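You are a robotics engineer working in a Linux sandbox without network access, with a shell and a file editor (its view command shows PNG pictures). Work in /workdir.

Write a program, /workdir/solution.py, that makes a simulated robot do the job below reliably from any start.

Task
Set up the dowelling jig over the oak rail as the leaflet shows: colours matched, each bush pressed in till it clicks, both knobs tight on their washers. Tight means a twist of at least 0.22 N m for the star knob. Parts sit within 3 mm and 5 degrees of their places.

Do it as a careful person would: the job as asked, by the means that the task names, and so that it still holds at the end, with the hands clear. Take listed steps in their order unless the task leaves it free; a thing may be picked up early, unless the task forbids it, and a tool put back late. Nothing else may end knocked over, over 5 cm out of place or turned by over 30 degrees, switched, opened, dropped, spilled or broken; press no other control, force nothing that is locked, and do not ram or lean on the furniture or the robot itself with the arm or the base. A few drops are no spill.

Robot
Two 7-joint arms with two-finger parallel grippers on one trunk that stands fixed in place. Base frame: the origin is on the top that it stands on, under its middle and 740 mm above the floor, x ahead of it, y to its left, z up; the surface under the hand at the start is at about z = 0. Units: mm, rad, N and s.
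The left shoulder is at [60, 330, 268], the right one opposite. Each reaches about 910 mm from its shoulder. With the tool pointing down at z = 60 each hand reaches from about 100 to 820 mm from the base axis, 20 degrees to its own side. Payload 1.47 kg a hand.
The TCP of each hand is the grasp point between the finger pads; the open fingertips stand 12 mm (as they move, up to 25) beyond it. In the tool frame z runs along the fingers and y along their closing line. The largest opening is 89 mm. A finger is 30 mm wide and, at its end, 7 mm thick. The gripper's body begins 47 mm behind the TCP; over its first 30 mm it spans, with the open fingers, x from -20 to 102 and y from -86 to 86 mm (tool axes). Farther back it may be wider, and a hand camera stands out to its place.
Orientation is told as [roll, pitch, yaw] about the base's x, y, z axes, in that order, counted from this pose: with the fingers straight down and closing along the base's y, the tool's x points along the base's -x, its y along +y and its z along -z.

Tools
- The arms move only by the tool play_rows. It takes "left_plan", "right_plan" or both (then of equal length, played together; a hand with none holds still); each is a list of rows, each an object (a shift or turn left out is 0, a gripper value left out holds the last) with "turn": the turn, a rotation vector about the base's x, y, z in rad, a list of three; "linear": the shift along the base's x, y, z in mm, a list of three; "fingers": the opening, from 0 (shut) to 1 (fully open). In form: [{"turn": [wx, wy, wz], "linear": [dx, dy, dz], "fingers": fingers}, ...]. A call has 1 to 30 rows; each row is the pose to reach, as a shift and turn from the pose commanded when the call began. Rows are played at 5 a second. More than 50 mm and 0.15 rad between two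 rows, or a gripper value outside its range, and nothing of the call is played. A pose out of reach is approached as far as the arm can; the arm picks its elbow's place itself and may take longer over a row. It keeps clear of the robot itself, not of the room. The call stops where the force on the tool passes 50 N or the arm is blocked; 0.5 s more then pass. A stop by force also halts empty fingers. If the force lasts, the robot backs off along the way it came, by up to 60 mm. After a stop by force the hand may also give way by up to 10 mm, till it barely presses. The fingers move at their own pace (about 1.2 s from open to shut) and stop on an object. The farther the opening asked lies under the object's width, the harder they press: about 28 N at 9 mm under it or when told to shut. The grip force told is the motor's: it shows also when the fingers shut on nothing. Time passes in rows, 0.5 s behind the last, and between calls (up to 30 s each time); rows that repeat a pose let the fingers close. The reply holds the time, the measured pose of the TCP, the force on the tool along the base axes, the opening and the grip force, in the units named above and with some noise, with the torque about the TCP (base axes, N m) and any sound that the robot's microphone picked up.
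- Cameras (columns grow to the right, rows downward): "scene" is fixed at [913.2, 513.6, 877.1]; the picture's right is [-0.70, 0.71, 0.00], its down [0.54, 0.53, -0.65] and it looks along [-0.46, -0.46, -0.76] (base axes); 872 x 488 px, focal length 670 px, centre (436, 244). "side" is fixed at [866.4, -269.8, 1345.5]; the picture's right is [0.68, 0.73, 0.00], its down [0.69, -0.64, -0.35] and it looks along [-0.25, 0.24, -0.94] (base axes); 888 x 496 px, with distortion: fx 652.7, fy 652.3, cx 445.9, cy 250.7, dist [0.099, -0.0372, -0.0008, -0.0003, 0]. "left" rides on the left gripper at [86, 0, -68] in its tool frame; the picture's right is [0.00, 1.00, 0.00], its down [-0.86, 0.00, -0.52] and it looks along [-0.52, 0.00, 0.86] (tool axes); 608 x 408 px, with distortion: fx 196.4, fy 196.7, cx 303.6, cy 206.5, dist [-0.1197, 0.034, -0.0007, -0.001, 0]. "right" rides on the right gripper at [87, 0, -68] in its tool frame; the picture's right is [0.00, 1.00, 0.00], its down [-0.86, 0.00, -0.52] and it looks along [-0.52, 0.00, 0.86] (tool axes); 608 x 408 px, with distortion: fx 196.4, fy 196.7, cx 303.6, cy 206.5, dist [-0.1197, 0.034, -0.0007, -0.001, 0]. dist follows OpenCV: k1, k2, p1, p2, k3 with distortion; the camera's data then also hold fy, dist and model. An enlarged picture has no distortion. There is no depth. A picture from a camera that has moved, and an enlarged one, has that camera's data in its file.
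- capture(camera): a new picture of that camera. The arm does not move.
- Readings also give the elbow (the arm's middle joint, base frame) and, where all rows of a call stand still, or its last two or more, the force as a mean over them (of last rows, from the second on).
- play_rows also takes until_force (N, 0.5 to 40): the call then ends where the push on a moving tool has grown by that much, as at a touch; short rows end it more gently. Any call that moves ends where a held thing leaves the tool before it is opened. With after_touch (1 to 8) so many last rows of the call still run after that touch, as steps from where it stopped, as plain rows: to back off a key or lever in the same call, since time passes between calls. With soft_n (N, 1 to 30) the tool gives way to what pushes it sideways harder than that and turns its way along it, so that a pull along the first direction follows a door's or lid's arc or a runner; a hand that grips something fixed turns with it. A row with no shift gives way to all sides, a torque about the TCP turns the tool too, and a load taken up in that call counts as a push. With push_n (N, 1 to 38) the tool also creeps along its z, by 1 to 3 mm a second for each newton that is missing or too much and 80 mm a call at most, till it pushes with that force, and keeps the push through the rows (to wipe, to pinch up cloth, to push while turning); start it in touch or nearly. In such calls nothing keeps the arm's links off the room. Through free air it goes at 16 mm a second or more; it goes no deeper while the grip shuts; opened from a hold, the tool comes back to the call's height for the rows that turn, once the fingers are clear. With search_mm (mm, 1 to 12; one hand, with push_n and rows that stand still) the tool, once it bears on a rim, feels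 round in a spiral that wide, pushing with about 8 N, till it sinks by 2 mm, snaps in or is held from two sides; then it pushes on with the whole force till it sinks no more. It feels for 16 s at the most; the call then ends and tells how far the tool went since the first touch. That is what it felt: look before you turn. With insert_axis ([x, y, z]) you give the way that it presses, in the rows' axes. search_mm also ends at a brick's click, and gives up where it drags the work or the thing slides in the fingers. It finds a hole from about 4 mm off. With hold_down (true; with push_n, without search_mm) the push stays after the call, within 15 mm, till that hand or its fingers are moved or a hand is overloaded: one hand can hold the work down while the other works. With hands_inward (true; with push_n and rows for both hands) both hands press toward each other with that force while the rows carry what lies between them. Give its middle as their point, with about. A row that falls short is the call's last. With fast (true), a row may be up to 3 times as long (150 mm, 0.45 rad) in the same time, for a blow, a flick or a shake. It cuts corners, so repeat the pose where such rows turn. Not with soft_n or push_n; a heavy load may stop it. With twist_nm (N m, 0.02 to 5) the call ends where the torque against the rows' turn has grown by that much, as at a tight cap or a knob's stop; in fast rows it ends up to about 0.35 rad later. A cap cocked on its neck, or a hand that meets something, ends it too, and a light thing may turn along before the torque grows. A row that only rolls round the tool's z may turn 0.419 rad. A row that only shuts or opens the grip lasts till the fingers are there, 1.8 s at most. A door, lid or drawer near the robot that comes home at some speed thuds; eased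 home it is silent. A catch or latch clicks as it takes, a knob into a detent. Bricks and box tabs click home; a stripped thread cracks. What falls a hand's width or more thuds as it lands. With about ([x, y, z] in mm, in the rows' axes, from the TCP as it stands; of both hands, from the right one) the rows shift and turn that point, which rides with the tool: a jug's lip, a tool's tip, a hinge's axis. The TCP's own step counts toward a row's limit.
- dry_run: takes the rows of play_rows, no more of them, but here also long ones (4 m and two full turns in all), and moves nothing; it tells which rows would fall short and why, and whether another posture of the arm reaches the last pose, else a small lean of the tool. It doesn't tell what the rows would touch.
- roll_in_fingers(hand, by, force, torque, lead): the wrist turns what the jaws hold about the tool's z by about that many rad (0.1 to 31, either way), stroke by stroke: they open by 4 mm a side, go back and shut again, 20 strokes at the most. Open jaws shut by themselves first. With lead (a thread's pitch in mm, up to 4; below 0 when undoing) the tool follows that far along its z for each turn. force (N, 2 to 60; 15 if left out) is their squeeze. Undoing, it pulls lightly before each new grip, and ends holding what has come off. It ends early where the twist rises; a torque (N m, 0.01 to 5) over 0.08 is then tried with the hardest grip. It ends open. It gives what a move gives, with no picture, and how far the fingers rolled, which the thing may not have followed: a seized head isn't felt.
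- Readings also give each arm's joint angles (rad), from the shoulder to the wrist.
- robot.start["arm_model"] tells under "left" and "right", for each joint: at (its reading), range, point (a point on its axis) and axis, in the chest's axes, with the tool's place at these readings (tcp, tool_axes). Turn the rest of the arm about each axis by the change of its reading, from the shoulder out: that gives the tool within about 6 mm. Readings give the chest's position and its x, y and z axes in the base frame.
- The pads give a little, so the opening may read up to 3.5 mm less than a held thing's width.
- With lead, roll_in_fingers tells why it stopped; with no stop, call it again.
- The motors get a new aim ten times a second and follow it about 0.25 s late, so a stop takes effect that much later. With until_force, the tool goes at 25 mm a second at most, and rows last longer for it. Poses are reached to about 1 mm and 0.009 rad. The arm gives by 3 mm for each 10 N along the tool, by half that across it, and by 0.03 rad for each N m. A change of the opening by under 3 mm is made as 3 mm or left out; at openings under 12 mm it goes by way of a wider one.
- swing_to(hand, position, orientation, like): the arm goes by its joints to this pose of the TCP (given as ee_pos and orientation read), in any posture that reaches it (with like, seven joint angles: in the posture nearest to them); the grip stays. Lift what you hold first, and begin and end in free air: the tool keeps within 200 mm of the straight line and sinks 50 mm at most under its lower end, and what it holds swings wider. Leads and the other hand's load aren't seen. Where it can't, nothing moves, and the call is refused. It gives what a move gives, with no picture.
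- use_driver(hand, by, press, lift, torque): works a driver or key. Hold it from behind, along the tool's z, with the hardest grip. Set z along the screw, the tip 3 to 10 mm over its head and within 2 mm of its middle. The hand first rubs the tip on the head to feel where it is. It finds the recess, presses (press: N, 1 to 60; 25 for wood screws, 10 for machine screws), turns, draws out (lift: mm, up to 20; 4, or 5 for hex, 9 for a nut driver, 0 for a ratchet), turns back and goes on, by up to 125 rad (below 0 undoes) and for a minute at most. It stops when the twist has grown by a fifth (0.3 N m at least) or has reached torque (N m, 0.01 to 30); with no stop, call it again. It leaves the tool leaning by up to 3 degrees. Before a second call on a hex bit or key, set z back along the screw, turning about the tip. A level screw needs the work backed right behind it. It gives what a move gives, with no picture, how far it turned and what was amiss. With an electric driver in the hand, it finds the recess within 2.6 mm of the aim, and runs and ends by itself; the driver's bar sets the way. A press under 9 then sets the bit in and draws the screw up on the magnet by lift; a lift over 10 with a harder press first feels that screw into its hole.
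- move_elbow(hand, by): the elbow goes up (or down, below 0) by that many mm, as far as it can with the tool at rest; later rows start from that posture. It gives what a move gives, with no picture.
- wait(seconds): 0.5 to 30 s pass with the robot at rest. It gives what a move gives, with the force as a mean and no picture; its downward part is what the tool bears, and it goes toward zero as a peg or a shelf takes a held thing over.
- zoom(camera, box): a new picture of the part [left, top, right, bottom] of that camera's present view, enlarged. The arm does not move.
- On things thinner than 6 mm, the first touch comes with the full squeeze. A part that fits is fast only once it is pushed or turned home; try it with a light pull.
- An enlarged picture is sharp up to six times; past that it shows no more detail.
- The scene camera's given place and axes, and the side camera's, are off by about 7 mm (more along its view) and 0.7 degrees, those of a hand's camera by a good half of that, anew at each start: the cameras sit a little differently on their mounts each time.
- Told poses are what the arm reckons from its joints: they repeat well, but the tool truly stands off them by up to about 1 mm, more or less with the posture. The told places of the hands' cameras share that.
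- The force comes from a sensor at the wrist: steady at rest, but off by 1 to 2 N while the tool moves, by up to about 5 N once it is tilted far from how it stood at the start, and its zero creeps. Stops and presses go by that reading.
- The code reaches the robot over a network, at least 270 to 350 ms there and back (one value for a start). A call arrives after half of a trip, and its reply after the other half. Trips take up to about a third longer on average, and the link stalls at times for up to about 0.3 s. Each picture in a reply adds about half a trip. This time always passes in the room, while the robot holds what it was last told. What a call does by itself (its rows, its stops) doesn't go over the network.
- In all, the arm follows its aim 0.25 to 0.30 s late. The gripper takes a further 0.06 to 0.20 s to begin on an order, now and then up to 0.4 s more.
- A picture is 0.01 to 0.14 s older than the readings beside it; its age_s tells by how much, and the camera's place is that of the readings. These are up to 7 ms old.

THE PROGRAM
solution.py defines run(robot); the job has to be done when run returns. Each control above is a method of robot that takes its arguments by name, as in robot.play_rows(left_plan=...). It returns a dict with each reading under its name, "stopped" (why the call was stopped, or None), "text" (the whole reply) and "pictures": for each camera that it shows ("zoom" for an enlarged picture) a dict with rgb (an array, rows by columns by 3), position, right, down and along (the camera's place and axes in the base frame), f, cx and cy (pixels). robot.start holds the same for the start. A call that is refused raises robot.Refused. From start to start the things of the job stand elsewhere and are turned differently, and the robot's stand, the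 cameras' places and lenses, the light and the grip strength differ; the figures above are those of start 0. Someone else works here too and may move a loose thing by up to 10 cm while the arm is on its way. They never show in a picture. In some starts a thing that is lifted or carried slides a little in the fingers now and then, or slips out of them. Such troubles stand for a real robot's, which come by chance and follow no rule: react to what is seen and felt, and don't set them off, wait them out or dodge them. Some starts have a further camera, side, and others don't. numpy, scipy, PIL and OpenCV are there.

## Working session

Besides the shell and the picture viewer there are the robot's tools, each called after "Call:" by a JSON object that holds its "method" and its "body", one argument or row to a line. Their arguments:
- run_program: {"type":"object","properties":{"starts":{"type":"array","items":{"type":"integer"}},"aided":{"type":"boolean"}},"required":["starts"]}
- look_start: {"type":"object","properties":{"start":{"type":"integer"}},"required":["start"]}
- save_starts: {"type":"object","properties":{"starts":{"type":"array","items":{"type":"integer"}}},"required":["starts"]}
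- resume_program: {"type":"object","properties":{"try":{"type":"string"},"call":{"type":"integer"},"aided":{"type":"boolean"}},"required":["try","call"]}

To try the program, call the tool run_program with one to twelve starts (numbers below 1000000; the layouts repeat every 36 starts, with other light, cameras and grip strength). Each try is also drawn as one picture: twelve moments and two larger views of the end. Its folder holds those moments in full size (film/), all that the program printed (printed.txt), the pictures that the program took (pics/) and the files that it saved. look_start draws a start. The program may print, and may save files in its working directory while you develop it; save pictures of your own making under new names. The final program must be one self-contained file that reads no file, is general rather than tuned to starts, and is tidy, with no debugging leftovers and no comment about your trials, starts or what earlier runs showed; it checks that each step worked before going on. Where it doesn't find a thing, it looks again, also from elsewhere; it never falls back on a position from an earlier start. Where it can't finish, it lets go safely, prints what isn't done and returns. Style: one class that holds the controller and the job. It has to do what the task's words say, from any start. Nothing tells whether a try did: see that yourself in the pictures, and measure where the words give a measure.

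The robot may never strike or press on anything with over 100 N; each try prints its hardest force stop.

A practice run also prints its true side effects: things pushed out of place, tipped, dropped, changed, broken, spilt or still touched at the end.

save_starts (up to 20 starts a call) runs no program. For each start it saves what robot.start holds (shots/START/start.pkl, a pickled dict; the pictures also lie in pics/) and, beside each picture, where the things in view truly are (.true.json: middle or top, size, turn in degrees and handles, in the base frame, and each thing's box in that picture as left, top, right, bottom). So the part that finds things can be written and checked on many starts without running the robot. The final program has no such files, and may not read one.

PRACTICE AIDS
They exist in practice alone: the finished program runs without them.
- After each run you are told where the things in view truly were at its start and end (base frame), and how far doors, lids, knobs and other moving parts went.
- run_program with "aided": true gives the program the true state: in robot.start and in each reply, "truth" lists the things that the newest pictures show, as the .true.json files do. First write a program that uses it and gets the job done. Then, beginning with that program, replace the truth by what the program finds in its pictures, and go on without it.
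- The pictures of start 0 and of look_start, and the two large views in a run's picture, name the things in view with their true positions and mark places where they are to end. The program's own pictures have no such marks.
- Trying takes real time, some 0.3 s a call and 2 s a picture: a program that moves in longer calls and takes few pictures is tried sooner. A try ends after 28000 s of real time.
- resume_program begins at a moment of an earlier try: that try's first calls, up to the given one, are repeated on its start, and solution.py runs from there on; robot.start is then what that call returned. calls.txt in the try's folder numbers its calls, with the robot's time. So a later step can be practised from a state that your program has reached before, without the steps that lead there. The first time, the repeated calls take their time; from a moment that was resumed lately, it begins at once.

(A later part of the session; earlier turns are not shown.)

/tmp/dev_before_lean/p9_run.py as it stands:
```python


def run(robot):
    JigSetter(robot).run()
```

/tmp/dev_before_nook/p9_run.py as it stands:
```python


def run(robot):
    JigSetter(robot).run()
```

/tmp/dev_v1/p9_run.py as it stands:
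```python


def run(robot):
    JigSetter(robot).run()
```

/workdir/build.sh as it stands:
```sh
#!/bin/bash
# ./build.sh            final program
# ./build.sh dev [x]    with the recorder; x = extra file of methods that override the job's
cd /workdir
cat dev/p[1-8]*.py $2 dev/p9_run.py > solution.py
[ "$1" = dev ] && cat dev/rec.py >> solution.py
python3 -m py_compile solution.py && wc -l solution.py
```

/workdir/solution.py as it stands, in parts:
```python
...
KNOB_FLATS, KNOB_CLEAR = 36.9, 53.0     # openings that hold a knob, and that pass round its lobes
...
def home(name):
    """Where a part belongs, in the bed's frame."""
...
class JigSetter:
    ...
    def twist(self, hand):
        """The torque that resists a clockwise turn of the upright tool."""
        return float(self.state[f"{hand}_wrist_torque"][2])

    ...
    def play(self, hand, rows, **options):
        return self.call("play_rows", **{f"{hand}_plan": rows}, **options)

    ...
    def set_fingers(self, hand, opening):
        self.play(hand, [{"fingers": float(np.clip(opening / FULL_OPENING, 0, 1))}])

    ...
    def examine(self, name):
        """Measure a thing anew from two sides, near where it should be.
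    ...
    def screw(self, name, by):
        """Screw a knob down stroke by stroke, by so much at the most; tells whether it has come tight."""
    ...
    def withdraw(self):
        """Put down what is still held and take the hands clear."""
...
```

Call:
{"method": "run_program", "body": {
  "starts": [5,72,75,78,82,85]
}}

```text
start 5: the simulator could not run this start; take another

start 72: the program ran to its end; ended at 1343 s after 588 calls; force stops 0; side effects: none; picture: runs/033_start72/film.png
truly, at the start (base frame, mm): grey jig bed middle [464.0, 61.0, 33.0], turned -56.0 degrees; oak rail middle [770.0, 45.0, 21.0], turned -166.0 degrees; guide bar middle [764.0, -73.0, 20.0], turned -3.0 degrees; thick washer middle [275.0, 3.0, 20.0], turned -180.0 degrees; thick washer middle [185.0, 3.0, 20.0], turned -180.0 degrees; red drill bush middle [230.0, 60.0, 23.0], turned -180.0 degrees; yellow drill bush middle [158.0, 97.0, 12.0], turned 77.0 degrees; blue drill bush middle [290.0, 60.0, 23.0], turned -180.0 degrees; star knob middle [267.0, -47.0, 24.0], turned -3.0 degrees; star knob middle [185.0, -58.0, 24.0], turned -180.0 degrees; dowelling jig leaflet middle [573.0, -273.0, 133.0], turned -178.0 degrees; bush board middle [230.0, 0.0, 11.0], turned -180.0 degrees
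truly, at the end (base frame, mm): grey jig bed middle [463.0, 61.0, 33.0], turned -56.0 degrees; oak rail middle [463.0, 61.0, 24.0], turned 124.0 degrees; guide bar middle [463.0, 60.0, 42.0], turned -56.0 degrees; thick washer middle [396.0, 158.0, 51.0], turned 179.0 degrees; thick washer middle [530.0, -36.0, 51.0], turned 136.0 degrees; red drill bush middle [435.0, 102.0, 48.0], turned 165.0 degrees; yellow drill bush middle [463.0, 60.0, 48.0], turned 26.0 degrees; blue drill bush middle [491.0, 19.0, 49.0], turned 175.0 degrees; star knob middle [529.0, -37.0, 68.0], turned -25.0 degrees; star knob middle [397.0, 158.0, 68.0], turned 11.0 degrees
The jig is set up.

start 75: the program ran to its end; ended at 1156 s after 487 calls; force stops 0; side effects: none; picture: runs/033_start75/film.png
truly, at the start (base frame, mm): grey jig bed middle [367.0, -238.0, 33.0], turned -164.0 degrees; oak rail middle [191.0, -49.0, 21.0], turned -45.0 degrees; guide bar middle [235.0, 107.0, 12.0], turned 154.0 degrees; thick washer middle [581.0, -373.0, 20.0], turned -45.0 degrees; thick washer middle [645.0, -437.0, 20.0], turned -45.0 degrees; red drill bush middle [747.0, -418.0, 12.0], turned -98.0 degrees; yellow drill bush middle [598.0, -507.0, 21.0], turned 140.0 degrees; blue drill bush middle [698.0, -469.0, 12.0], turned -30.0 degrees; star knob middle [624.0, -330.0, 24.0], turned -45.0 degrees; star knob middle [688.0, -394.0, 24.0], turned -45.0 degrees; guide bar board middle [198.0, 0.0, 9.0], turned -45.0 degrees; dowelling jig leaflet middle [669.0, -99.0, 133.0], turned -38.0 degrees; bush board middle [615.0, -403.0, 11.0], turned -45.0 degrees
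truly, at the end (base frame, mm): grey jig bed middle [366.0, -239.0, 33.0], turned -164.0 degrees; oak rail middle [366.0, -239.0, 24.0], turned -164.0 degrees; guide bar middle [366.0, -238.0, 42.0], turned -164.0 degrees; thick washer middle [252.0, -271.0, 51.0], turned 173.0 degrees; thick washer middle [479.0, -207.0, 51.0], turned -8.0 degrees; red drill bush middle [414.0, -224.0, 48.0], turned 143.0 degrees; yellow drill bush middle [366.0, -238.0, 48.0], turned 179.0 degrees; blue drill bush middle [318.0, -252.0, 49.0], turned -143.0 degrees; star knob middle [253.0, -271.0, 68.0], turned -105.0 degrees; star knob middle [480.0, -206.0, 68.0], turned 133.0 degrees
The jig is set up.

start 78: the program ran to its end; ended at 1252 s after 544 calls; force stops 0; side effects: none; picture: runs/033_start78/film.png
truly, at the start (base frame, mm): grey jig bed middle [402.0, -296.0, 33.0], turned 32.0 degrees; oak rail middle [191.0, -134.0, 19.0], turned -130.0 degrees; guide bar middle [212.0, 90.0, 19.0], turned -36.0 degrees; thick washer middle [576.0, -377.0, 20.0], turned -43.0 degrees; thick washer middle [642.0, -438.0, 20.0], turned -43.0 degrees; red drill bush middle [609.0, -552.0, 12.0], turned 114.0 degrees; yellow drill bush middle [654.0, -512.0, 12.0], turned 158.0 degrees; blue drill bush middle [504.0, -455.0, 11.0], turned -53.0 degrees; star knob middle [640.0, -341.0, 24.0], turned -159.0 degrees; star knob middle [684.0, -393.0, 24.0], turned -43.0 degrees; dowelling jig leaflet middle [634.0, -97.0, 133.0], turned -40.0 degrees; bush board middle [611.0, -405.0, 11.0], turned -43.0 degrees; guide bar board middle [190.0, 8.0, 9.0], turned -45.0 degrees
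truly, at the end (base frame, mm): grey jig bed middle [401.0, -296.0, 33.0], turned 32.0 degrees; oak rail middle [402.0, -296.0, 24.0], turned 32.0 degrees; guide bar middle [402.0, -296.0, 42.0], turned 32.0 degrees; thick washer middle [301.0, -358.0, 51.0], turned -52.0 degrees; thick washer middle [501.0, -235.0, 51.0], turned -23.0 degrees; red drill bush middle [359.0, -323.0, 48.0], turned 139.0 degrees; yellow drill bush middle [402.0, -296.0, 48.0], turned -171.0 degrees; blue drill bush middle [444.0, -270.0, 49.0], turned 158.0 degrees; star knob middle [301.0, -358.0, 68.0], turned 83.0 degrees; star knob middle [502.0, -234.0, 68.0], turned -28.0 degrees
Setback: the right arm stopped short: stopped (right hand): the held thing left the tool; the commanded pose is now the measured one.
The jig is set up.

start 82: the program ran to its end; ended at 1200 s after 500 calls; force stops 0; side effects: none; picture: runs/033_start82/film.png
truly, at the start (base frame, mm): grey jig bed middle [263.0, 176.0, 33.0], turned 11.0 degrees; oak rail middle [260.0, 429.0, 21.0], turned -95.0 degrees; guide bar middle [338.0, 453.0, 23.0], turned -95.0 degrees; thick washer middle [302.0, -126.0, 20.0], turned -92.0 degrees; thick washer middle [299.0, -216.0, 20.0], turned -92.0 degrees; red drill bush middle [194.0, -192.0, 12.0], turned -35.0 degrees; yellow drill bush middle [249.0, -311.0, 12.0], turned -45.0 degrees; blue drill bush middle [312.0, -169.0, 21.0], turned 167.0 degrees; star knob middle [361.0, -91.0, 24.0], turned -28.0 degrees; star knob middle [376.0, -201.0, 24.0], turned -130.0 degrees; dowelling jig leaflet middle [566.0, 140.0, 133.0], turned -86.0 degrees; bush board middle [304.0, -171.0, 11.0], turned -92.0 degrees
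truly, at the end (base frame, mm): grey jig bed middle [263.0, 175.0, 33.0], turned 11.0 degrees; oak rail middle [263.0, 176.0, 24.0], turned -169.0 degrees; guide bar middle [263.0, 175.0, 42.0], turned 11.0 degrees; thick washer middle [148.0, 151.0, 51.0], turned 122.0 degrees; thick washer middle [379.0, 199.0, 51.0], turned -56.0 degrees; red drill bush middle [214.0, 165.0, 48.0], turned -94.0 degrees; yellow drill bush middle [263.0, 175.0, 48.0], turned -58.0 degrees; blue drill bush middle [312.0, 185.0, 49.0], turned -166.0 degrees; star knob middle [147.0, 152.0, 68.0], turned 23.0 degrees; star knob middle [379.0, 199.0, 68.0], turned -93.0 degrees; guide bar board middle [303.0, 456.0, 9.0], turned -95.0 degrees; orange work shirt middle [73.0, 780.0, 11.0], its own corners (two of the hem, then the upper outer ends) [[230.0, 826.0, 9.0], [230.0, 734.0, 10.0], [128.0, 680.0, 10.0], [128.0, 881.0, 10.0]], the middle of its top edge [256.0, 780.0, 2.0], 29% lying open
The jig is set up.

start 85: the program ran to its end; ended at 1385 s after 608 calls; force stops 0; side effects: none; picture: runs/033_start85/film.png
truly, at the start (base frame, mm): grey jig bed middle [412.0, -296.0, 33.0], turned -137.0 degrees; oak rail middle [178.0, 3.0, 21.0], turned -36.0 degrees; guide bar middle [198.0, 81.0, 23.0], turned -36.0 degrees; thick washer middle [546.0, -338.0, 20.0], turned -45.0 degrees; thick washer middle [610.0, -402.0, 20.0], turned -45.0 degrees; red drill bush middle [537.0, -410.0, 23.0], turned -45.0 degrees; yellow drill bush middle [514.0, -447.0, 12.0], turned 33.0 degrees; blue drill bush middle [701.0, -439.0, 12.0], turned -23.0 degrees; star knob middle [589.0, -295.0, 24.0], turned -45.0 degrees; star knob middle [665.0, -338.0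, 24.0], turned 138.0 degrees; dowelling jig leaflet middle [613.0, -24.0, 133.0], turned -40.0 degrees; bush board middle [580.0, -368.0, 11.0], turned -45.0 degrees; guide bar board middle [177.0, 53.0, 9.0], turned -36.0 degrees
truly, at the end (base frame, mm): grey jig bed middle [412.0, -296.0, 33.0], turned -137.0 degrees; oak rail middle [412.0, -296.0, 24.0], turned -137.0 degrees; guide bar middle [411.0, -296.0, 42.0], turned -137.0 degrees; thick washer middle [324.0, -376.0, 51.0], turned -54.0 degrees; thick washer middle [498.0, -216.0, 51.0], turned -51.0 degrees; red drill bush middle [448.0, -262.0, 48.0], turned -40.0 degrees; yellow drill bush middle [411.0, -296.0, 48.0], turned -108.0 degrees; blue drill bush middle [375.0, -329.0, 49.0], turned -69.0 degrees; star knob middle [325.0, -376.0, 68.0], turned 41.0 degrees; star knob middle [499.0, -216.0, 68.0], turned -2.0 degrees
Setback: the fingers didn't close on the yellow as planned.
The jig is set up.
```

```bash
cd /workdir; python3 - <<'E'
import cv2,numpy as np,glob,os
ims=[]
for s in (72,75,78,82,85):
    im=cv2.imread(f'/workdir/runs/033_start{s}/film/'+sorted(os.listdir(f'/workdir/runs/033_start{s}/film'))[-1]); im=cv2.resize(im,(640,358)); cv2.putText(im,str(s),(5,25),0,0.8,(255,255,255),2); ims.append(im)
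ims.append(np.zeros_like(ims[0]))
cv2.imwrite('/workdir/m.png',np.vstack([np.hstack(ims[i:i+2]) for i in (0,2,4)]))
E
```

```text
(no output)
```

View /workdir/m.png

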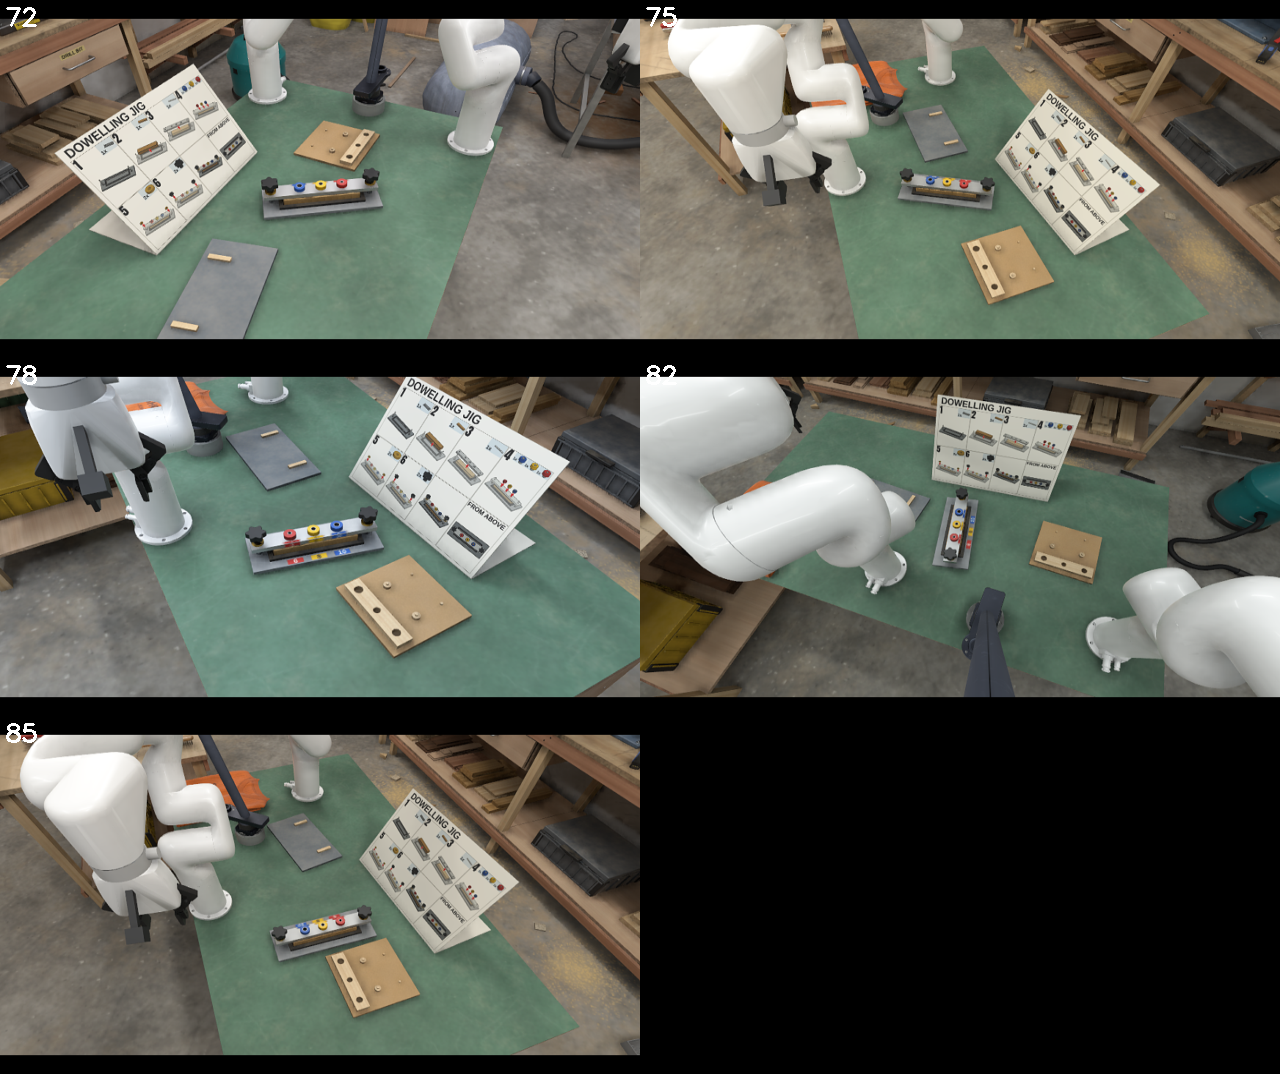

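Call:
{"method": "run_program", "body": {
  "starts": [87,88,92,95,97,41]
}}

```text
start 87: the program ran to its end; ended at 1173 s after 506 calls; force stops 0; side effects: none; picture: runs/034_start87/film.png
truly, at the start (base frame, mm): grey jig bed middle [272.0, 173.0, 33.0], turned 12.0 degrees; oak rail middle [257.0, 424.0, 21.0], turned -98.0 degrees; guide bar middle [336.0, 443.0, 23.0], turned -98.0 degrees; thick washer middle [297.0, -125.0, 20.0], turned -90.0 degrees; thick washer middle [297.0, -215.0, 20.0], turned -90.0 degrees; red drill bush middle [199.0, -193.0, 12.0], turned -1.0 degrees; yellow drill bush middle [215.0, -256.0, 21.0], turned 13.0 degrees; blue drill bush middle [346.0, -169.0, 21.0], turned -83.0 degrees; star knob middle [389.0, -114.0, 24.0], turned -145.0 degrees; star knob middle [378.0, -260.0, 24.0], turned -13.0 degrees; dowelling jig leaflet middle [543.0, 107.0, 133.0], turned -88.0 degrees; bush board middle [300.0, -170.0, 11.0], turned -90.0 degrees; guide bar board middle [301.0, 448.0, 9.0], turned -98.0 degrees
truly, at the end (base frame, mm): grey jig bed middle [272.0, 170.0, 33.0], turned 11.0 degrees; oak rail middle [273.0, 170.0, 24.0], turned -169.0 degrees; guide bar middle [273.0, 170.0, 42.0], turned 11.0 degrees; thick washer middle [157.0, 147.0, 51.0], turned 54.0 degrees; thick washer middle [388.0, 192.0, 51.0], turned -49.0 degrees; red drill bush middle [223.0, 160.0, 48.0], turned -47.0 degrees; yellow drill bush middle [273.0, 170.0, 48.0], turned -33.0 degrees; blue drill bush middle [322.0, 179.0, 49.0], turned -41.0 degrees; star knob middle [156.0, 148.0, 68.0], turned 65.0 degrees; star knob middle [388.0, 193.0, 68.0], turned 39.0 degrees; guide bar board middle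 [301.0, 448.0, 9.0], turned -98.0 degrees; orange work shirt middle [73.0, 780.0, 11.0], its own corners (two of the hem, then the upper outer ends) [[231.0, 825.0, 9.0], [231.0, 733.0, 10.0], [128.0, 680.0, 10.0], [128.0, 881.0, 10.0]], the middle of its top edge [256.0, 780.0, 2.0], 29% lying open
The jig is set up.

start 88: the program ran to its end; ended at 1344 s after 628 calls; force stops 0; side effects: none; picture: runs/034_start88/film.png
truly, at the start (base frame, mm): grey jig bed middle [253.0, -106.0, 33.0], turned 1.0 degrees; oak rail middle [262.0, 357.0, 21.0], turned 76.0 degrees; guide bar middle [377.0, 309.0, 12.0], turned -102.0 degrees; thick washer middle [297.0, -225.0, 20.0], turned -90.0 degrees; thick washer middle [297.0, -315.0, 20.0], turned -90.0 degrees; red drill bush middle [388.0, -316.0, 21.0], turned -93.0 degrees; yellow drill bush middle [222.0, -415.0, 12.0], turned -58.0 degrees; blue drill bush middle [314.0, -275.0, 21.0], turned -172.0 degrees; star knob middle [369.0, -257.0, 24.0], turned -7.0 degrees; star knob middle [375.0, -374.0, 15.0], turned -128.0 degrees; dowelling jig leaflet middle [569.0, 25.0, 133.0], turned -85.0 degrees; bush board middle [300.0, -270.0, 11.0], turned -90.0 degrees
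truly, at the end (base frame, mm): grey jig bed middle [252.0, -107.0, 33.0], turned 1.0 degrees; oak rail middle [253.0, -107.0, 24.0], turned 1.0 degrees; guide bar middle [253.0, -107.0, 42.0], turned 1.0 degrees; thick washer middle [135.0, -110.0, 51.0], turned -53.0 degrees; thick washer middle [370.0, -105.0, 51.0], turned -83.0 degrees; red drill bush middle [203.0, -108.0, 48.0], turned 38.0 degrees; yellow drill bush middle [253.0, -107.0, 48.0], turned -158.0 degrees; blue drill bush middle [303.0, -107.0, 49.0], turned -133.0 degrees; star knob middle [134.0, -109.0, 68.0], turned -95.0 degrees; star knob middle [370.0, -105.0, 68.0], turned -90.0 degrees; orange work shirt middle [73.0, 680.0, 11.0], its own corners (two of the hem, then the upper outer ends) [[230.0, 726.0, 9.0], [230.0, 634.0, 10.0], [128.0, 580.0, 10.0], [128.0, 781.0, 10.0]], the middle of its top edge [256.0, 680.0, 2.0], 29% lying open
The jig is set up.

start 92: the program ran to its end; ended at 1098 s after 475 calls; force stops 0; side effects: none; picture: runs/034_start92/film.png
truly, at the start (base frame, mm): grey jig bed middle [311.0, -167.0, 33.0], turned 173.0 degrees; oak rail middle [123.0, 39.0, 21.0], turned -38.0 degrees; guide bar middle [145.0, 117.0, 23.0], turned -38.0 degrees; thick washer middle [511.0, -303.0, 20.0], turned -45.0 degrees; thick washer middle [574.0, -366.0, 20.0], turned -45.0 degrees; red drill bush middle [502.0, -375.0, 23.0], turned -45.0 degrees; yellow drill bush middle [536.0, -445.0, 21.0], turned 75.0 degrees; blue drill bush middle [431.0, -365.0, 12.0], turned -50.0 degrees; star knob middle [588.0, -295.0, 24.0], turned 98.0 degrees; star knob middle [663.0, -341.0, 24.0], turned 175.0 degrees; dowelling jig leaflet middle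 [532.0, 27.0, 133.0], turned -35.0 degrees; bush board middle [545.0, -332.0, 11.0], turned -45.0 degrees; guide bar board middle [124.0, 89.0, 9.0], turned -38.0 degrees
truly, at the end (base frame, mm): grey jig bed middle [310.0, -168.0, 33.0], turned 173.0 degrees; oak rail middle [310.0, -167.0, 24.0], turned -7.0 degrees; guide bar middle [310.0, -167.0, 42.0], turned 173.0 degrees; thick washer middle [428.0, -181.0, 51.0], turned -48.0 degrees; thick washer middle [193.0, -153.0, 51.0], turned 73.0 degrees; red drill bush middle [360.0, -173.0, 48.0], turned -15.0 degrees; yellow drill bush middle [310.0, -167.0, 48.0], turned 61.0 degrees; blue drill bush middle [261.0, -161.0, 49.0], turned -58.0 degrees; star knob middle [427.0, -182.0, 68.0], turned -22.0 degrees; star knob middle [193.0, -153.0, 68.0], turned 114.0 degrees
The jig is set up.

start 95: the program ran to its end; ended at 1146 s after 495 calls; force stops 0; side effects: none; picture: runs/034_start95/film.png
truly, at the start (base frame, mm): grey jig bed middle [355.0, -245.0, 33.0], turned -127.0 degrees; oak rail middle [146.0, 37.0, 21.0], turned -46.0 degrees; guide bar middle [199.0, 74.0, 23.0], turned -41.0 degrees; thick washer middle [511.0, -303.0, 20.0], turned -45.0 degrees; thick washer middle [574.0, -366.0, 20.0], turned -45.0 degrees; red drill bush middle [570.0, -453.0, 12.0], turned -46.0 degrees; yellow drill bush middle [494.0, -425.0, 12.0], turned -7.0 degrees; blue drill bush middle [420.0, -354.0, 11.0], turned 23.0 degrees; star knob middle [554.0, -260.0, 24.0], turned -45.0 degrees; star knob middle [641.0, -342.0, 24.0], turned -54.0 degrees; dowelling jig leaflet middle [500.0, 59.0, 133.0], turned -45.0 degrees; bush board middle [544.0, -332.0, 11.0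], turned -45.0 degrees; guide bar board middle [176.0, 48.0, 9.0], turned -41.0 degrees
truly, at the end (base frame, mm): grey jig bed middle [354.0, -244.0, 33.0], turned -127.0 degrees; oak rail middle [354.0, -244.0, 24.0], turned -127.0 degrees; guide bar middle [354.0, -243.0, 42.0], turned -127.0 degrees; thick washer middle [424.0, -149.0, 51.0], turned -15.0 degrees; thick washer middle [283.0, -338.0, 51.0], turned -164.0 degrees; red drill bush middle [384.0, -203.0, 48.0], turned -53.0 degrees; yellow drill bush middle [354.0, -243.0, 48.0], turned -90.0 degrees; blue drill bush middle [324.0, -283.0, 49.0], turned -91.0 degrees; star knob middle [424.0, -149.0, 68.0], turned -173.0 degrees; star knob middle [284.0, -339.0, 68.0], turned -52.0 degrees
The jig is set up.

start 97: the program ran to its end; ended at 1237 s after 537 calls; force stops 0; side effects: none; picture: runs/034_start97/film.png
truly, at the start (base frame, mm): grey jig bed middle [217.0, 102.0, 33.0], turned 57.0 degrees; oak rail middle [252.0, 408.0, 21.0], turned -92.0 degrees; guide bar middle [370.0, 435.0, 18.0], turned -107.0 degrees; thick washer middle [297.0, -125.0, 20.0], turned -90.0 degrees; thick washer middle [297.0, -215.0, 20.0], turned -90.0 degrees; red drill bush middle [198.0, -121.0, 12.0], turned 18.0 degrees; yellow drill bush middle [240.0, -230.0, 23.0], turned -90.0 degrees; blue drill bush middle [240.0, -110.0, 23.0], turned -90.0 degrees; star knob middle [352.0, -115.0, 24.0], turned -33.0 degrees; star knob middle [358.0, -215.0, 24.0], turned -90.0 degrees; dowelling jig leaflet middle [569.0, -2.0, 133.0], turned -88.0 degrees; bush board middle [300.0, -170.0, 11.0], turned -90.0 degrees; guide bar board middle [293.0, 437.0, 9.0], turned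 -92.0 degrees
truly, at the end (base frame, mm): grey jig bed middle [217.0, 102.0, 33.0], turned 57.0 degrees; oak rail middle [217.0, 102.0, 24.0], turned -123.0 degrees; guide bar middle [217.0, 102.0, 42.0], turned 57.0 degrees; thick washer middle [153.0, 3.0, 51.0], turned 169.0 degrees; thick washer middle [281.0, 201.0, 51.0], turned -57.0 degrees; red drill bush middle [189.0, 60.0, 48.0], turned -41.0 degrees; yellow drill bush middle [217.0, 102.0, 48.0], turned 135.0 degrees; blue drill bush middle [244.0, 144.0, 49.0], turned -72.0 degrees; star knob middle [152.0, 4.0, 68.0], turned -150.0 degrees; star knob middle [281.0, 201.0, 68.0], turned 147.0 degrees; guide bar board middle [293.0, 437.0, 9.0], turned -92.0 degrees; orange work shirt middle [73.0, 780.0, 11.0], its own corners (two of the hem, then the upper outer ends) [[231.0, 825.0, 9.0], [231.0, 733.0, 10.0], [128.0, 680.0, 10.0], [128.0, 881.0, 10.0]], the middle of its top edge [256.0, 780.0, 2.0], 29% lying open
The jig is set up.

start 41: the simulator could not run this start; take another
```

```bash
cd /workdir; cat > dev/x9.py <<'E'

    _plain_run = run

    def _true_yaw(self, hand, name):
        p = (self.things["bed"] @ home(name))[:3, 3]
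        found = [t for t in self.robot.capture(camera=hand).get("truth", []) if t["name"] == "star knob" and np.linalg.norm(np.array(t["centre"][:2]) - p[:2]) < 9]
        return found[0]["yaw"] if found else None

    def _probe(self, hand, stroke):
        zero, out = self.twist(hand), []
        self.set_fingers(hand, 0)
        for _ in range(25):
            out.append((round(self.twist(hand) - zero, 2), self._true_yaw(hand, self._probed)))
            if out[-1][0] > 0.33: break
            self.play(hand, [{"turn": [0, 0, -0.012]}] * 2)
        self.set_fingers(hand, KNOB_CLEAR)
        print("check", self._probed, out[0], out[-3:])
        return True

    def run(self):
        self._plain_run()
        self.wind = self._probe
        for name in ("knob 1", "knob 2"):
            if name in self.done:
                self._probed = name
                self.done.remove(name); self.things[name] = self.things["bed"] @ home(name)
                self.examine(name); self.screw(name, 1)
                del self.things[name]; self.done.append(name)
        self.withdraw()
E
./build.sh dev dev/x9.py
```

```text
2035 solution.py
```

Call:
{"method": "run_program", "body": {
  "starts": [109,115,116,117,120,122,126,138],
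  "aided": true
}}

```text
start 109: the program ran to its end; ended at 1529 s after 728 calls; force stops 0; side effects: none; picture: runs/035_start109/film.png
truly, at the start (base frame, mm): grey jig bed middle [424.0, -274.0, 33.0], turned 36.0 degrees; oak rail middle [201.0, -31.0, 21.0], turned -49.0 degrees; guide bar middle [344.0, -8.0, 12.0], turned -52.0 degrees; thick washer middle [581.0, -373.0, 20.0], turned -45.0 degrees; thick washer middle [645.0, -437.0, 20.0], turned -45.0 degrees; red drill bush middle [538.0, -478.0, 12.0], turned 137.0 degrees; yellow drill bush middle [615.0, -488.0, 23.0], turned -45.0 degrees; blue drill bush middle [723.0, -455.0, 12.0], turned 49.0 degrees; star knob middle [624.0, -330.0, 24.0], turned -45.0 degrees; star knob middle [688.0, -394.0, 24.0], turned -45.0 degrees; guide bar board middle [210.0, 17.0, 9.0], turned -50.0 degrees; dowelling jig leaflet middle [668.0, -82.0, 133.0], turned -44.0 degrees; bush board middle [615.0, -403.0, 11.0], turned -45.0 degrees
truly, at the end (base frame, mm): grey jig bed middle [423.0, -273.0, 33.0], turned 35.0 degrees; oak rail middle [423.0, -273.0, 24.0], turned 35.0 degrees; guide bar middle [423.0, -274.0, 42.0], turned 35.0 degrees; thick washer middle [520.0, -205.0, 51.0], turned -33.0 degrees; thick washer middle [327.0, -341.0, 51.0], turned -41.0 degrees; red drill bush middle [382.0, -303.0, 48.0], turned 163.0 degrees; yellow drill bush middle [423.0, -274.0, 48.0], turned -25.0 degrees; blue drill bush middle [464.0, -245.0, 49.0], turned 118.0 degrees; star knob middle [519.0, -205.0, 68.0], turned -26.0 degrees; star knob middle [327.0, -341.0, 68.0], turned -97.0 degrees
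truly, parts that move: brown spares carton back bottom flap turns from 90 (shut) to 0 (open) degrees: 0 at the start, 0 to 0 on the way, 0 at the end
Setback: the right arm stopped short: stopped (right hand): the held thing left the tool; the commanded pose is now the measured one.
Setback: the blue has left the fingers.
The jig is set up.
check knob 1 (0.07, -26.0) [(0.07, -26.0), (0.34, -26.0)]
check knob 2 (-0.25, -97.0) [(-0.25, -97.0), (0.13, -97.0), (0.64, -97.0)]

start 115: the program ran to its end; ended at 1286 s after 564 calls; force stops 0; side effects: none; picture: runs/035_start115/film.png
truly, at the start (base frame, mm): grey jig bed middle [559.0, 31.0, 33.0], turned 95.0 degrees; oak rail middle [850.0, -90.0, 17.0], turned -168.0 degrees; guide bar middle [810.0, -32.0, 23.0], turned -171.0 degrees; thick washer middle [272.0, 0.0, 20.0], turned 174.0 degrees; thick washer middle [182.0, 10.0, 20.0], turned 174.0 degrees; red drill bush middle [235.0, 102.0, 14.0], turned 158.0 degrees; yellow drill bush middle [140.0, 5.0, 21.0], turned 6.0 degrees; blue drill bush middle [292.0, 56.0, 23.0], turned 174.0 degrees; star knob middle [225.0, -3.0, 24.0], turned -96.0 degrees; star knob middle [178.0, -79.0, 24.0], turned -52.0 degrees; dowelling jig leaflet middle [559.0, -272.0, 133.0], turned -176.0 degrees; bush board middle [227.0, 2.0, 11.0], turned 174.0 degrees
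truly, at the end (base frame, mm): grey jig bed middle [558.0, 30.0, 33.0], turned 95.0 degrees; oak rail middle [559.0, 31.0, 24.0], turned -85.0 degrees; guide bar middle [559.0, 31.0, 42.0], turned 95.0 degrees; thick washer middle [569.0, -87.0, 51.0], turned 151.0 degrees; thick washer middle [548.0, 148.0, 51.0], turned 133.0 degrees; red drill bush middle [563.0, -19.0, 48.0], turned -81.0 degrees; yellow drill bush middle [559.0, 31.0, 48.0], turned -35.0 degrees; blue drill bush middle [555.0, 80.0, 49.0], turned 169.0 degrees; star knob middle [568.0, -87.0, 68.0], turned 75.0 degrees; star knob middle [549.0, 148.0, 68.0], turned 64.0 degrees
The jig is set up.
check knob 1 (0.1, 64.0) [(0.1, 64.0), (0.22, 64.0), (0.6, 64.0)]
check knob 2 (0.18, 75.0) [(0.18, 75.0), (0.4, 75.0)]

start 116: the program ran to its end; ended at 1151 s after 548 calls; force stops 0; side effects: none; picture: runs/035_start116/film.png
truly, at the start (base frame, mm): grey jig bed middle [402.0, -241.0, 33.0], turned 51.0 degrees; oak rail middle [181.0, -11.0, 21.0], turned -52.0 degrees; guide bar middle [221.0, 60.0, 23.0], turned -52.0 degrees; thick washer middle [581.0, -373.0, 20.0], turned -45.0 degrees; thick washer middle [645.0, -437.0, 20.0], turned -45.0 degrees; red drill bush middle [537.0, -474.0, 12.0], turned 175.0 degrees; yellow drill bush middle [588.0, -530.0, 12.0], turned 140.0 degrees; blue drill bush middle [687.0, -485.0, 11.0], turned -24.0 degrees; star knob middle [559.0, -332.0, 24.0], turned -134.0 degrees; star knob middle [777.0, -441.0, 15.0], turned 44.0 degrees; dowelling jig leaflet middle [666.0, -95.0, 133.0], turned -50.0 degrees; bush board middle [615.0, -403.0, 11.0], turned -45.0 degrees; guide bar board middle [194.0, 38.0,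 9.0], turned -52.0 degrees
truly, at the end (base frame, mm): grey jig bed middle [402.0, -241.0, 33.0], turned 51.0 degrees; oak rail middle [403.0, -241.0, 24.0], turned -129.0 degrees; guide bar middle [403.0, -241.0, 42.0], turned 51.0 degrees; thick washer middle [476.0, -150.0, 51.0], turned 14.0 degrees; thick washer middle [645.0, -437.0, 20.0], turned -45.0 degrees; red drill bush middle [372.0, -280.0, 49.0], turned -166.0 degrees; yellow drill bush middle [403.0, -241.0, 49.0], turned -173.0 degrees; blue drill bush middle [434.0, -202.0, 49.0], turned -137.0 degrees; star knob middle [528.0, -330.0, 18.0], turned -129.0 degrees; star knob middle [777.0, -441.0, 15.0], turned 44.0 degrees
Setback: the washer 1 isn't found.
Setback: the washer 2 isn't found.
Setback: the washer 2 isn't found.
Setback: the washer 2 isn't found.
Setback: the washer 2 isn't found.
Setback: the washer 2 isn't found.
Setback: the washer 2 isn't found.
Setback: the washer 2 isn't found.
Not done: the washer 2 isn't fixed in its place; the knob 1 isn't fixed in its place; the knob 2 isn't fixed in its place.

start 117: the program ran to its end; ended at 1324 s after 582 calls; force stops 0; side effects: none; picture: runs/035_start117/film.png
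truly, at the start (base frame, mm): grey jig bed middle [289.0, -165.0, 33.0], turned 33.0 degrees; oak rail middle [134.0, 50.0, 21.0], turned -54.0 degrees; guide bar middle [177.0, 118.0, 23.0], turned -54.0 degrees; thick washer middle [511.0, -303.0, 20.0], turned -45.0 degrees; thick washer middle [574.0, -366.0, 20.0], turned -45.0 degrees; red drill bush middle [467.0, -410.0, 12.0], turned -139.0 degrees; yellow drill bush middle [608.0, -478.0, 12.0], turned -122.0 degrees; blue drill bush middle [460.0, -332.0, 23.0], turned -45.0 degrees; star knob middle [580.0, -255.0, 24.0], turned -135.0 degrees; star knob middle [641.0, -325.0, 24.0], turned -79.0 degrees; dowelling jig leaflet middle [577.0, 18.0, 133.0], turned -49.0 degrees; bush board middle [544.0, -332.0, 11.0], turned -45.0 degrees; guide bar board middle [149.0, 98.0, 9.0], turned -54.0 degrees
truly, at the end (base frame, mm): grey jig bed middle [289.0, -165.0, 33.0], turned 33.0 degrees; oak rail middle [289.0, -165.0, 24.0], turned 33.0 degrees; guide bar middle [289.0, -165.0, 42.0], turned 33.0 degrees; thick washer middle [189.0, -230.0, 51.0], turned -147.0 degrees; thick washer middle [388.0, -102.0, 51.0], turned -5.0 degrees; red drill bush middle [247.0, -192.0, 48.0], turned -100.0 degrees; yellow drill bush middle [289.0, -165.0, 48.0], turned 70.0 degrees; blue drill bush middle [331.0, -138.0, 49.0], turned -20.0 degrees; star knob middle [189.0, -229.0, 68.0], turned -51.0 degrees; star knob middle [388.0, -101.0, 68.0], turned -43.0 degrees
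The jig is set up.
check knob 1 (-0.01, -43.0) [(-0.01, -43.0), (0.21, -43.0), (0.46, -43.0)]
check knob 2 (-0.47, -51.0) [(-0.47, -51.0), (0.24, -51.0), (0.4, -51.0)]

start 120: the program ran to its end; ended at 1204 s after 514 calls; force stops 0; side effects: none; picture: runs/035_start120/film.png
truly, at the start (base frame, mm): grey jig bed middle [313.0, -134.0, 33.0], turned 24.0 degrees; oak rail middle [120.0, 21.0, 21.0], turned -45.0 degrees; guide bar middle [191.0, 144.0, 10.0], turned -44.0 degrees; thick washer middle [511.0, -303.0, 20.0], turned -45.0 degrees; thick washer middle [574.0, -366.0, 20.0], turned -45.0 degrees; red drill bush middle [598.0, -404.0, 21.0], turned -121.0 degrees; yellow drill bush middle [515.0, -448.0, 12.0], turned 37.0 degrees; blue drill bush middle [424.0, -353.0, 12.0], turned 72.0 degrees; star knob middle [554.0, -259.0, 24.0], turned -45.0 degrees; star knob middle [616.0, -336.0, 24.0], turned 27.0 degrees; dowelling jig leaflet middle [531.0, 53.0, 133.0], turned -43.0 degrees; bush board middle [545.0, -332.0, 11.0], turned -45.0 degrees; guide bar board middle [127.0, 71.0, 9.0], turned -45.0 degrees
truly, at the end (base frame, mm): grey jig bed middle [313.0, -134.0, 33.0], turned 24.0 degrees; oak rail middle [313.0, -134.0, 24.0], turned 24.0 degrees; guide bar middle [313.0, -134.0, 42.0], turned 24.0 degrees; thick washer middle [205.0, -182.0, 51.0], turned -27.0 degrees; thick washer middle [420.0, -86.0, 51.0], turned 1.0 degrees; red drill bush middle [267.0, -155.0, 48.0], turned -98.0 degrees; yellow drill bush middle [313.0, -134.0, 48.0], turned 174.0 degrees; blue drill bush middle [359.0, -114.0, 49.0], turned 123.0 degrees; star knob middle [205.0, -182.0, 68.0], turned 91.0 degrees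; star knob middle [421.0, -86.0, 68.0], turned 69.0 degrees
The jig is set up.
check knob 1 (-0.01, 69.0) [(-0.01, 69.0), (0.19, 69.0), (0.46, 69.0)]
check knob 2 (0.28, 91.0) [(0.28, 91.0), (0.39, 91.0)]

start 122: the program ran to its end; ended at 1278 s after 553 calls; force stops 0; side effects: none; picture: runs/035_start122/film.png
truly, at the start (base frame, mm): grey jig bed middle [221.0, -11.0, 33.0], turned -61.0 degrees; oak rail middle [263.0, 281.0, 21.0], turned -93.0 degrees; guide bar middle [362.0, 357.0, 23.0], turned 91.0 degrees; thick washer middle [297.0, -225.0, 20.0], turned -90.0 degrees; thick washer middle [297.0, -315.0, 20.0], turned -90.0 degrees; red drill bush middle [167.0, -201.0, 12.0], turned 64.0 degrees; yellow drill bush middle [217.0, -377.0, 11.0], turned 136.0 degrees; blue drill bush middle [346.0, -381.0, 11.0], turned 1.0 degrees; star knob middle [389.0, -194.0, 24.0], turned 82.0 degrees; star knob middle [358.0, -315.0, 24.0], turned -90.0 degrees; dowelling jig leaflet middle [548.0, 132.0, 133.0], turned -99.0 degrees; bush board middle [300.0, -270.0, 11.0], turned -90.0 degrees
truly, at the end (base frame, mm): grey jig bed middle [221.0, -12.0, 33.0], turned -61.0 degrees; oak rail middle [221.0, -12.0, 24.0], turned 119.0 degrees; guide bar middle [220.0, -12.0, 42.0], turned -61.0 degrees; thick washer middle [162.0, 92.0, 51.0], turned -36.0 degrees; thick washer middle [278.0, -115.0, 51.0], turned -52.0 degrees; red drill bush middle [196.0, 32.0, 48.0], turned -127.0 degrees; yellow drill bush middle [220.0, -12.0, 48.0], turned -21.0 degrees; blue drill bush middle [245.0, -55.0, 49.0], turned -159.0 degrees; star knob middle [279.0, -114.0, 68.0], turned 104.0 degrees; star knob middle [163.0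, 91.0, 68.0], turned -126.0 degrees; orange work shirt middle [73.0, 680.0, 11.0], its own corners (two of the hem, then the upper outer ends) [[231.0, 725.0, 9.0], [231.0, 633.0, 10.0], [128.0, 580.0, 10.0], [128.0, 781.0, 10.0]], the middle of its top edge [256.0, 680.0, 2.0], 29% lying open
The jig is set up.
check knob 1 (-0.03, 104.0) [(-0.03, 104.0), (0.28, 104.0), (0.6, 104.0)]
check knob 2 (-0.07, -126.0) [(-0.07, -126.0), (0.11, -126.0), (0.34, -126.0)]

start 126: the program ran to its end; ended at 1596 s after 729 calls; force stops 0; side effects: none; picture: runs/035_start126/film.png
truly, at the start (base frame, mm): grey jig bed middle [231.0, 211.0, 33.0], turned -1.0 degrees; oak rail middle [204.0, 472.0, 21.0], turned -90.0 degrees; guide bar middle [280.0, 501.0, 23.0], turned -90.0 degrees; thick washer middle [247.0, -75.0, 20.0], turned -90.0 degrees; thick washer middle [247.0, -165.0, 20.0], turned -90.0 degrees; red drill bush middle [147.0, -62.0, 12.0], turned 73.0 degrees; yellow drill bush middle [141.0, -123.0, 12.0], turned 85.0 degrees; blue drill bush middle [259.0, -32.0, 21.0], turned -64.0 degrees; star knob middle [308.0, -107.0, 24.0], turned -14.0 degrees; star knob middle [332.0, -201.0, 24.0], turned -131.0 degrees; dowelling jig leaflet middle [512.0, 171.0, 133.0], turned -85.0 degrees; bush board middle [250.0, -120.0, 11.0], turned -90.0 degrees; guide bar board middle [245.0, 501.0, 9.0], turned -90.0 degrees
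truly, at the end (base frame, mm): grey jig bed middle [232.0, 211.0, 33.0], turned -1.0 degrees; oak rail middle [232.0, 211.0, 24.0], turned 179.0 degrees; guide bar middle [232.0, 210.0, 42.0], turned -1.0 degrees; thick washer middle [113.0, 212.0, 51.0], turned -54.0 degrees; thick washer middle [349.0, 208.0, 51.0], turned -69.0 degrees; red drill bush middle [182.0, 211.0, 48.0], turned 26.0 degrees; yellow drill bush middle [232.0, 210.0, 48.0], turned -30.0 degrees; blue drill bush middle [282.0, 209.0, 49.0], turned -70.0 degrees; star knob middle [114.0, 213.0, 68.0], turned 163.0 degrees; star knob middle [349.0, 208.0, 68.0], turned -91.0 degrees; bush board middle [250.0, -120.0, 11.0], turned -90.0 degrees; guide bar board middle [245.0, 501.0, 9.0], turned -90.0 degrees
Setback: the knob 2 isn't where it was.
The jig is set up.
check knob 1 (0.09, -91.0) [(0.09, -91.0), (0.49, -91.0)]
CRASH RuntimeError: no free way for the left arm

start 138: the program ran to its end; ended at 1500 s after 669 calls; force stops 0; side effects: none; picture: runs/035_start138/film.png
truly, at the start (base frame, mm): grey jig bed middle [194.0, 38.0, 33.0], turned -99.0 degrees; oak rail middle [213.0, 423.0, 21.0], turned 81.0 degrees; guide bar middle [290.0, 365.0, 23.0], turned -89.0 degrees; thick washer middle [247.0, -175.0, 20.0], turned -90.0 degrees; thick washer middle [247.0, -265.0, 20.0], turned -90.0 degrees; red drill bush middle [150.0, -268.0, 14.0], turned -74.0 degrees; yellow drill bush middle [247.0, -325.0, 12.0], turned 68.0 degrees; blue drill bush middle [172.0, -324.0, 12.0], turned -30.0 degrees; star knob middle [308.0, -175.0, 24.0], turned -90.0 degrees; star knob middle [312.0, -234.0, 24.0], turned 105.0 degrees; dowelling jig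 leaflet middle [497.0, 116.0, 133.0], turned -89.0 degrees; bush board middle [250.0, -220.0, 11.0], turned -90.0 degrees; guide bar board middle [255.0, 365.0, 9.0], turned -89.0 degrees
truly, at the end (base frame, mm): grey jig bed middle [194.0, 37.0, 33.0], turned -99.0 degrees; oak rail middle [194.0, 37.0, 24.0], turned -99.0 degrees; guide bar middle [193.0, 37.0, 42.0], turned -99.0 degrees; thick washer middle [175.0, -79.0, 51.0], turned -62.0 degrees; thick washer middle [212.0, 154.0, 51.0], turned -106.0 degrees; red drill bush middle [201.0, 86.0, 48.0], turned 88.0 degrees; yellow drill bush middle [193.0, 37.0, 48.0], turned -93.0 degrees; blue drill bush middle [185.0, -12.0, 49.0], turned 47.0 degrees; star knob middle [175.0, -79.0, 68.0], turned -114.0 degrees; star knob middle [213.0, 154.0, 68.0], turned -96.0 degrees; guide bar board middle [255.0, 365.0, 9.0], turned -89.0 degrees; orange work shirt middle [23.0, 730.0, 11.0], its own corners (two of the hem, then the upper outer ends) [[181.0, 775.0, 9.0], [181.0, 683.0, 10.0], [78.0, 630.0, 10.0], [78.0, 831.0, 10.0]], the middle of its top edge [206.0, 730.0, 2.0], 29% lying open
Setback: the fingers didn't close on the knob 2 as planned.
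The jig is set up.
check knob 1 (0.06, -114.0) [(0.06, -114.0), (0.27, -114.0), (0.66, -114.0)]
check knob 2 (0.02, -96.0) [(0.02, -96.0), (0.34, -96.0)]
```

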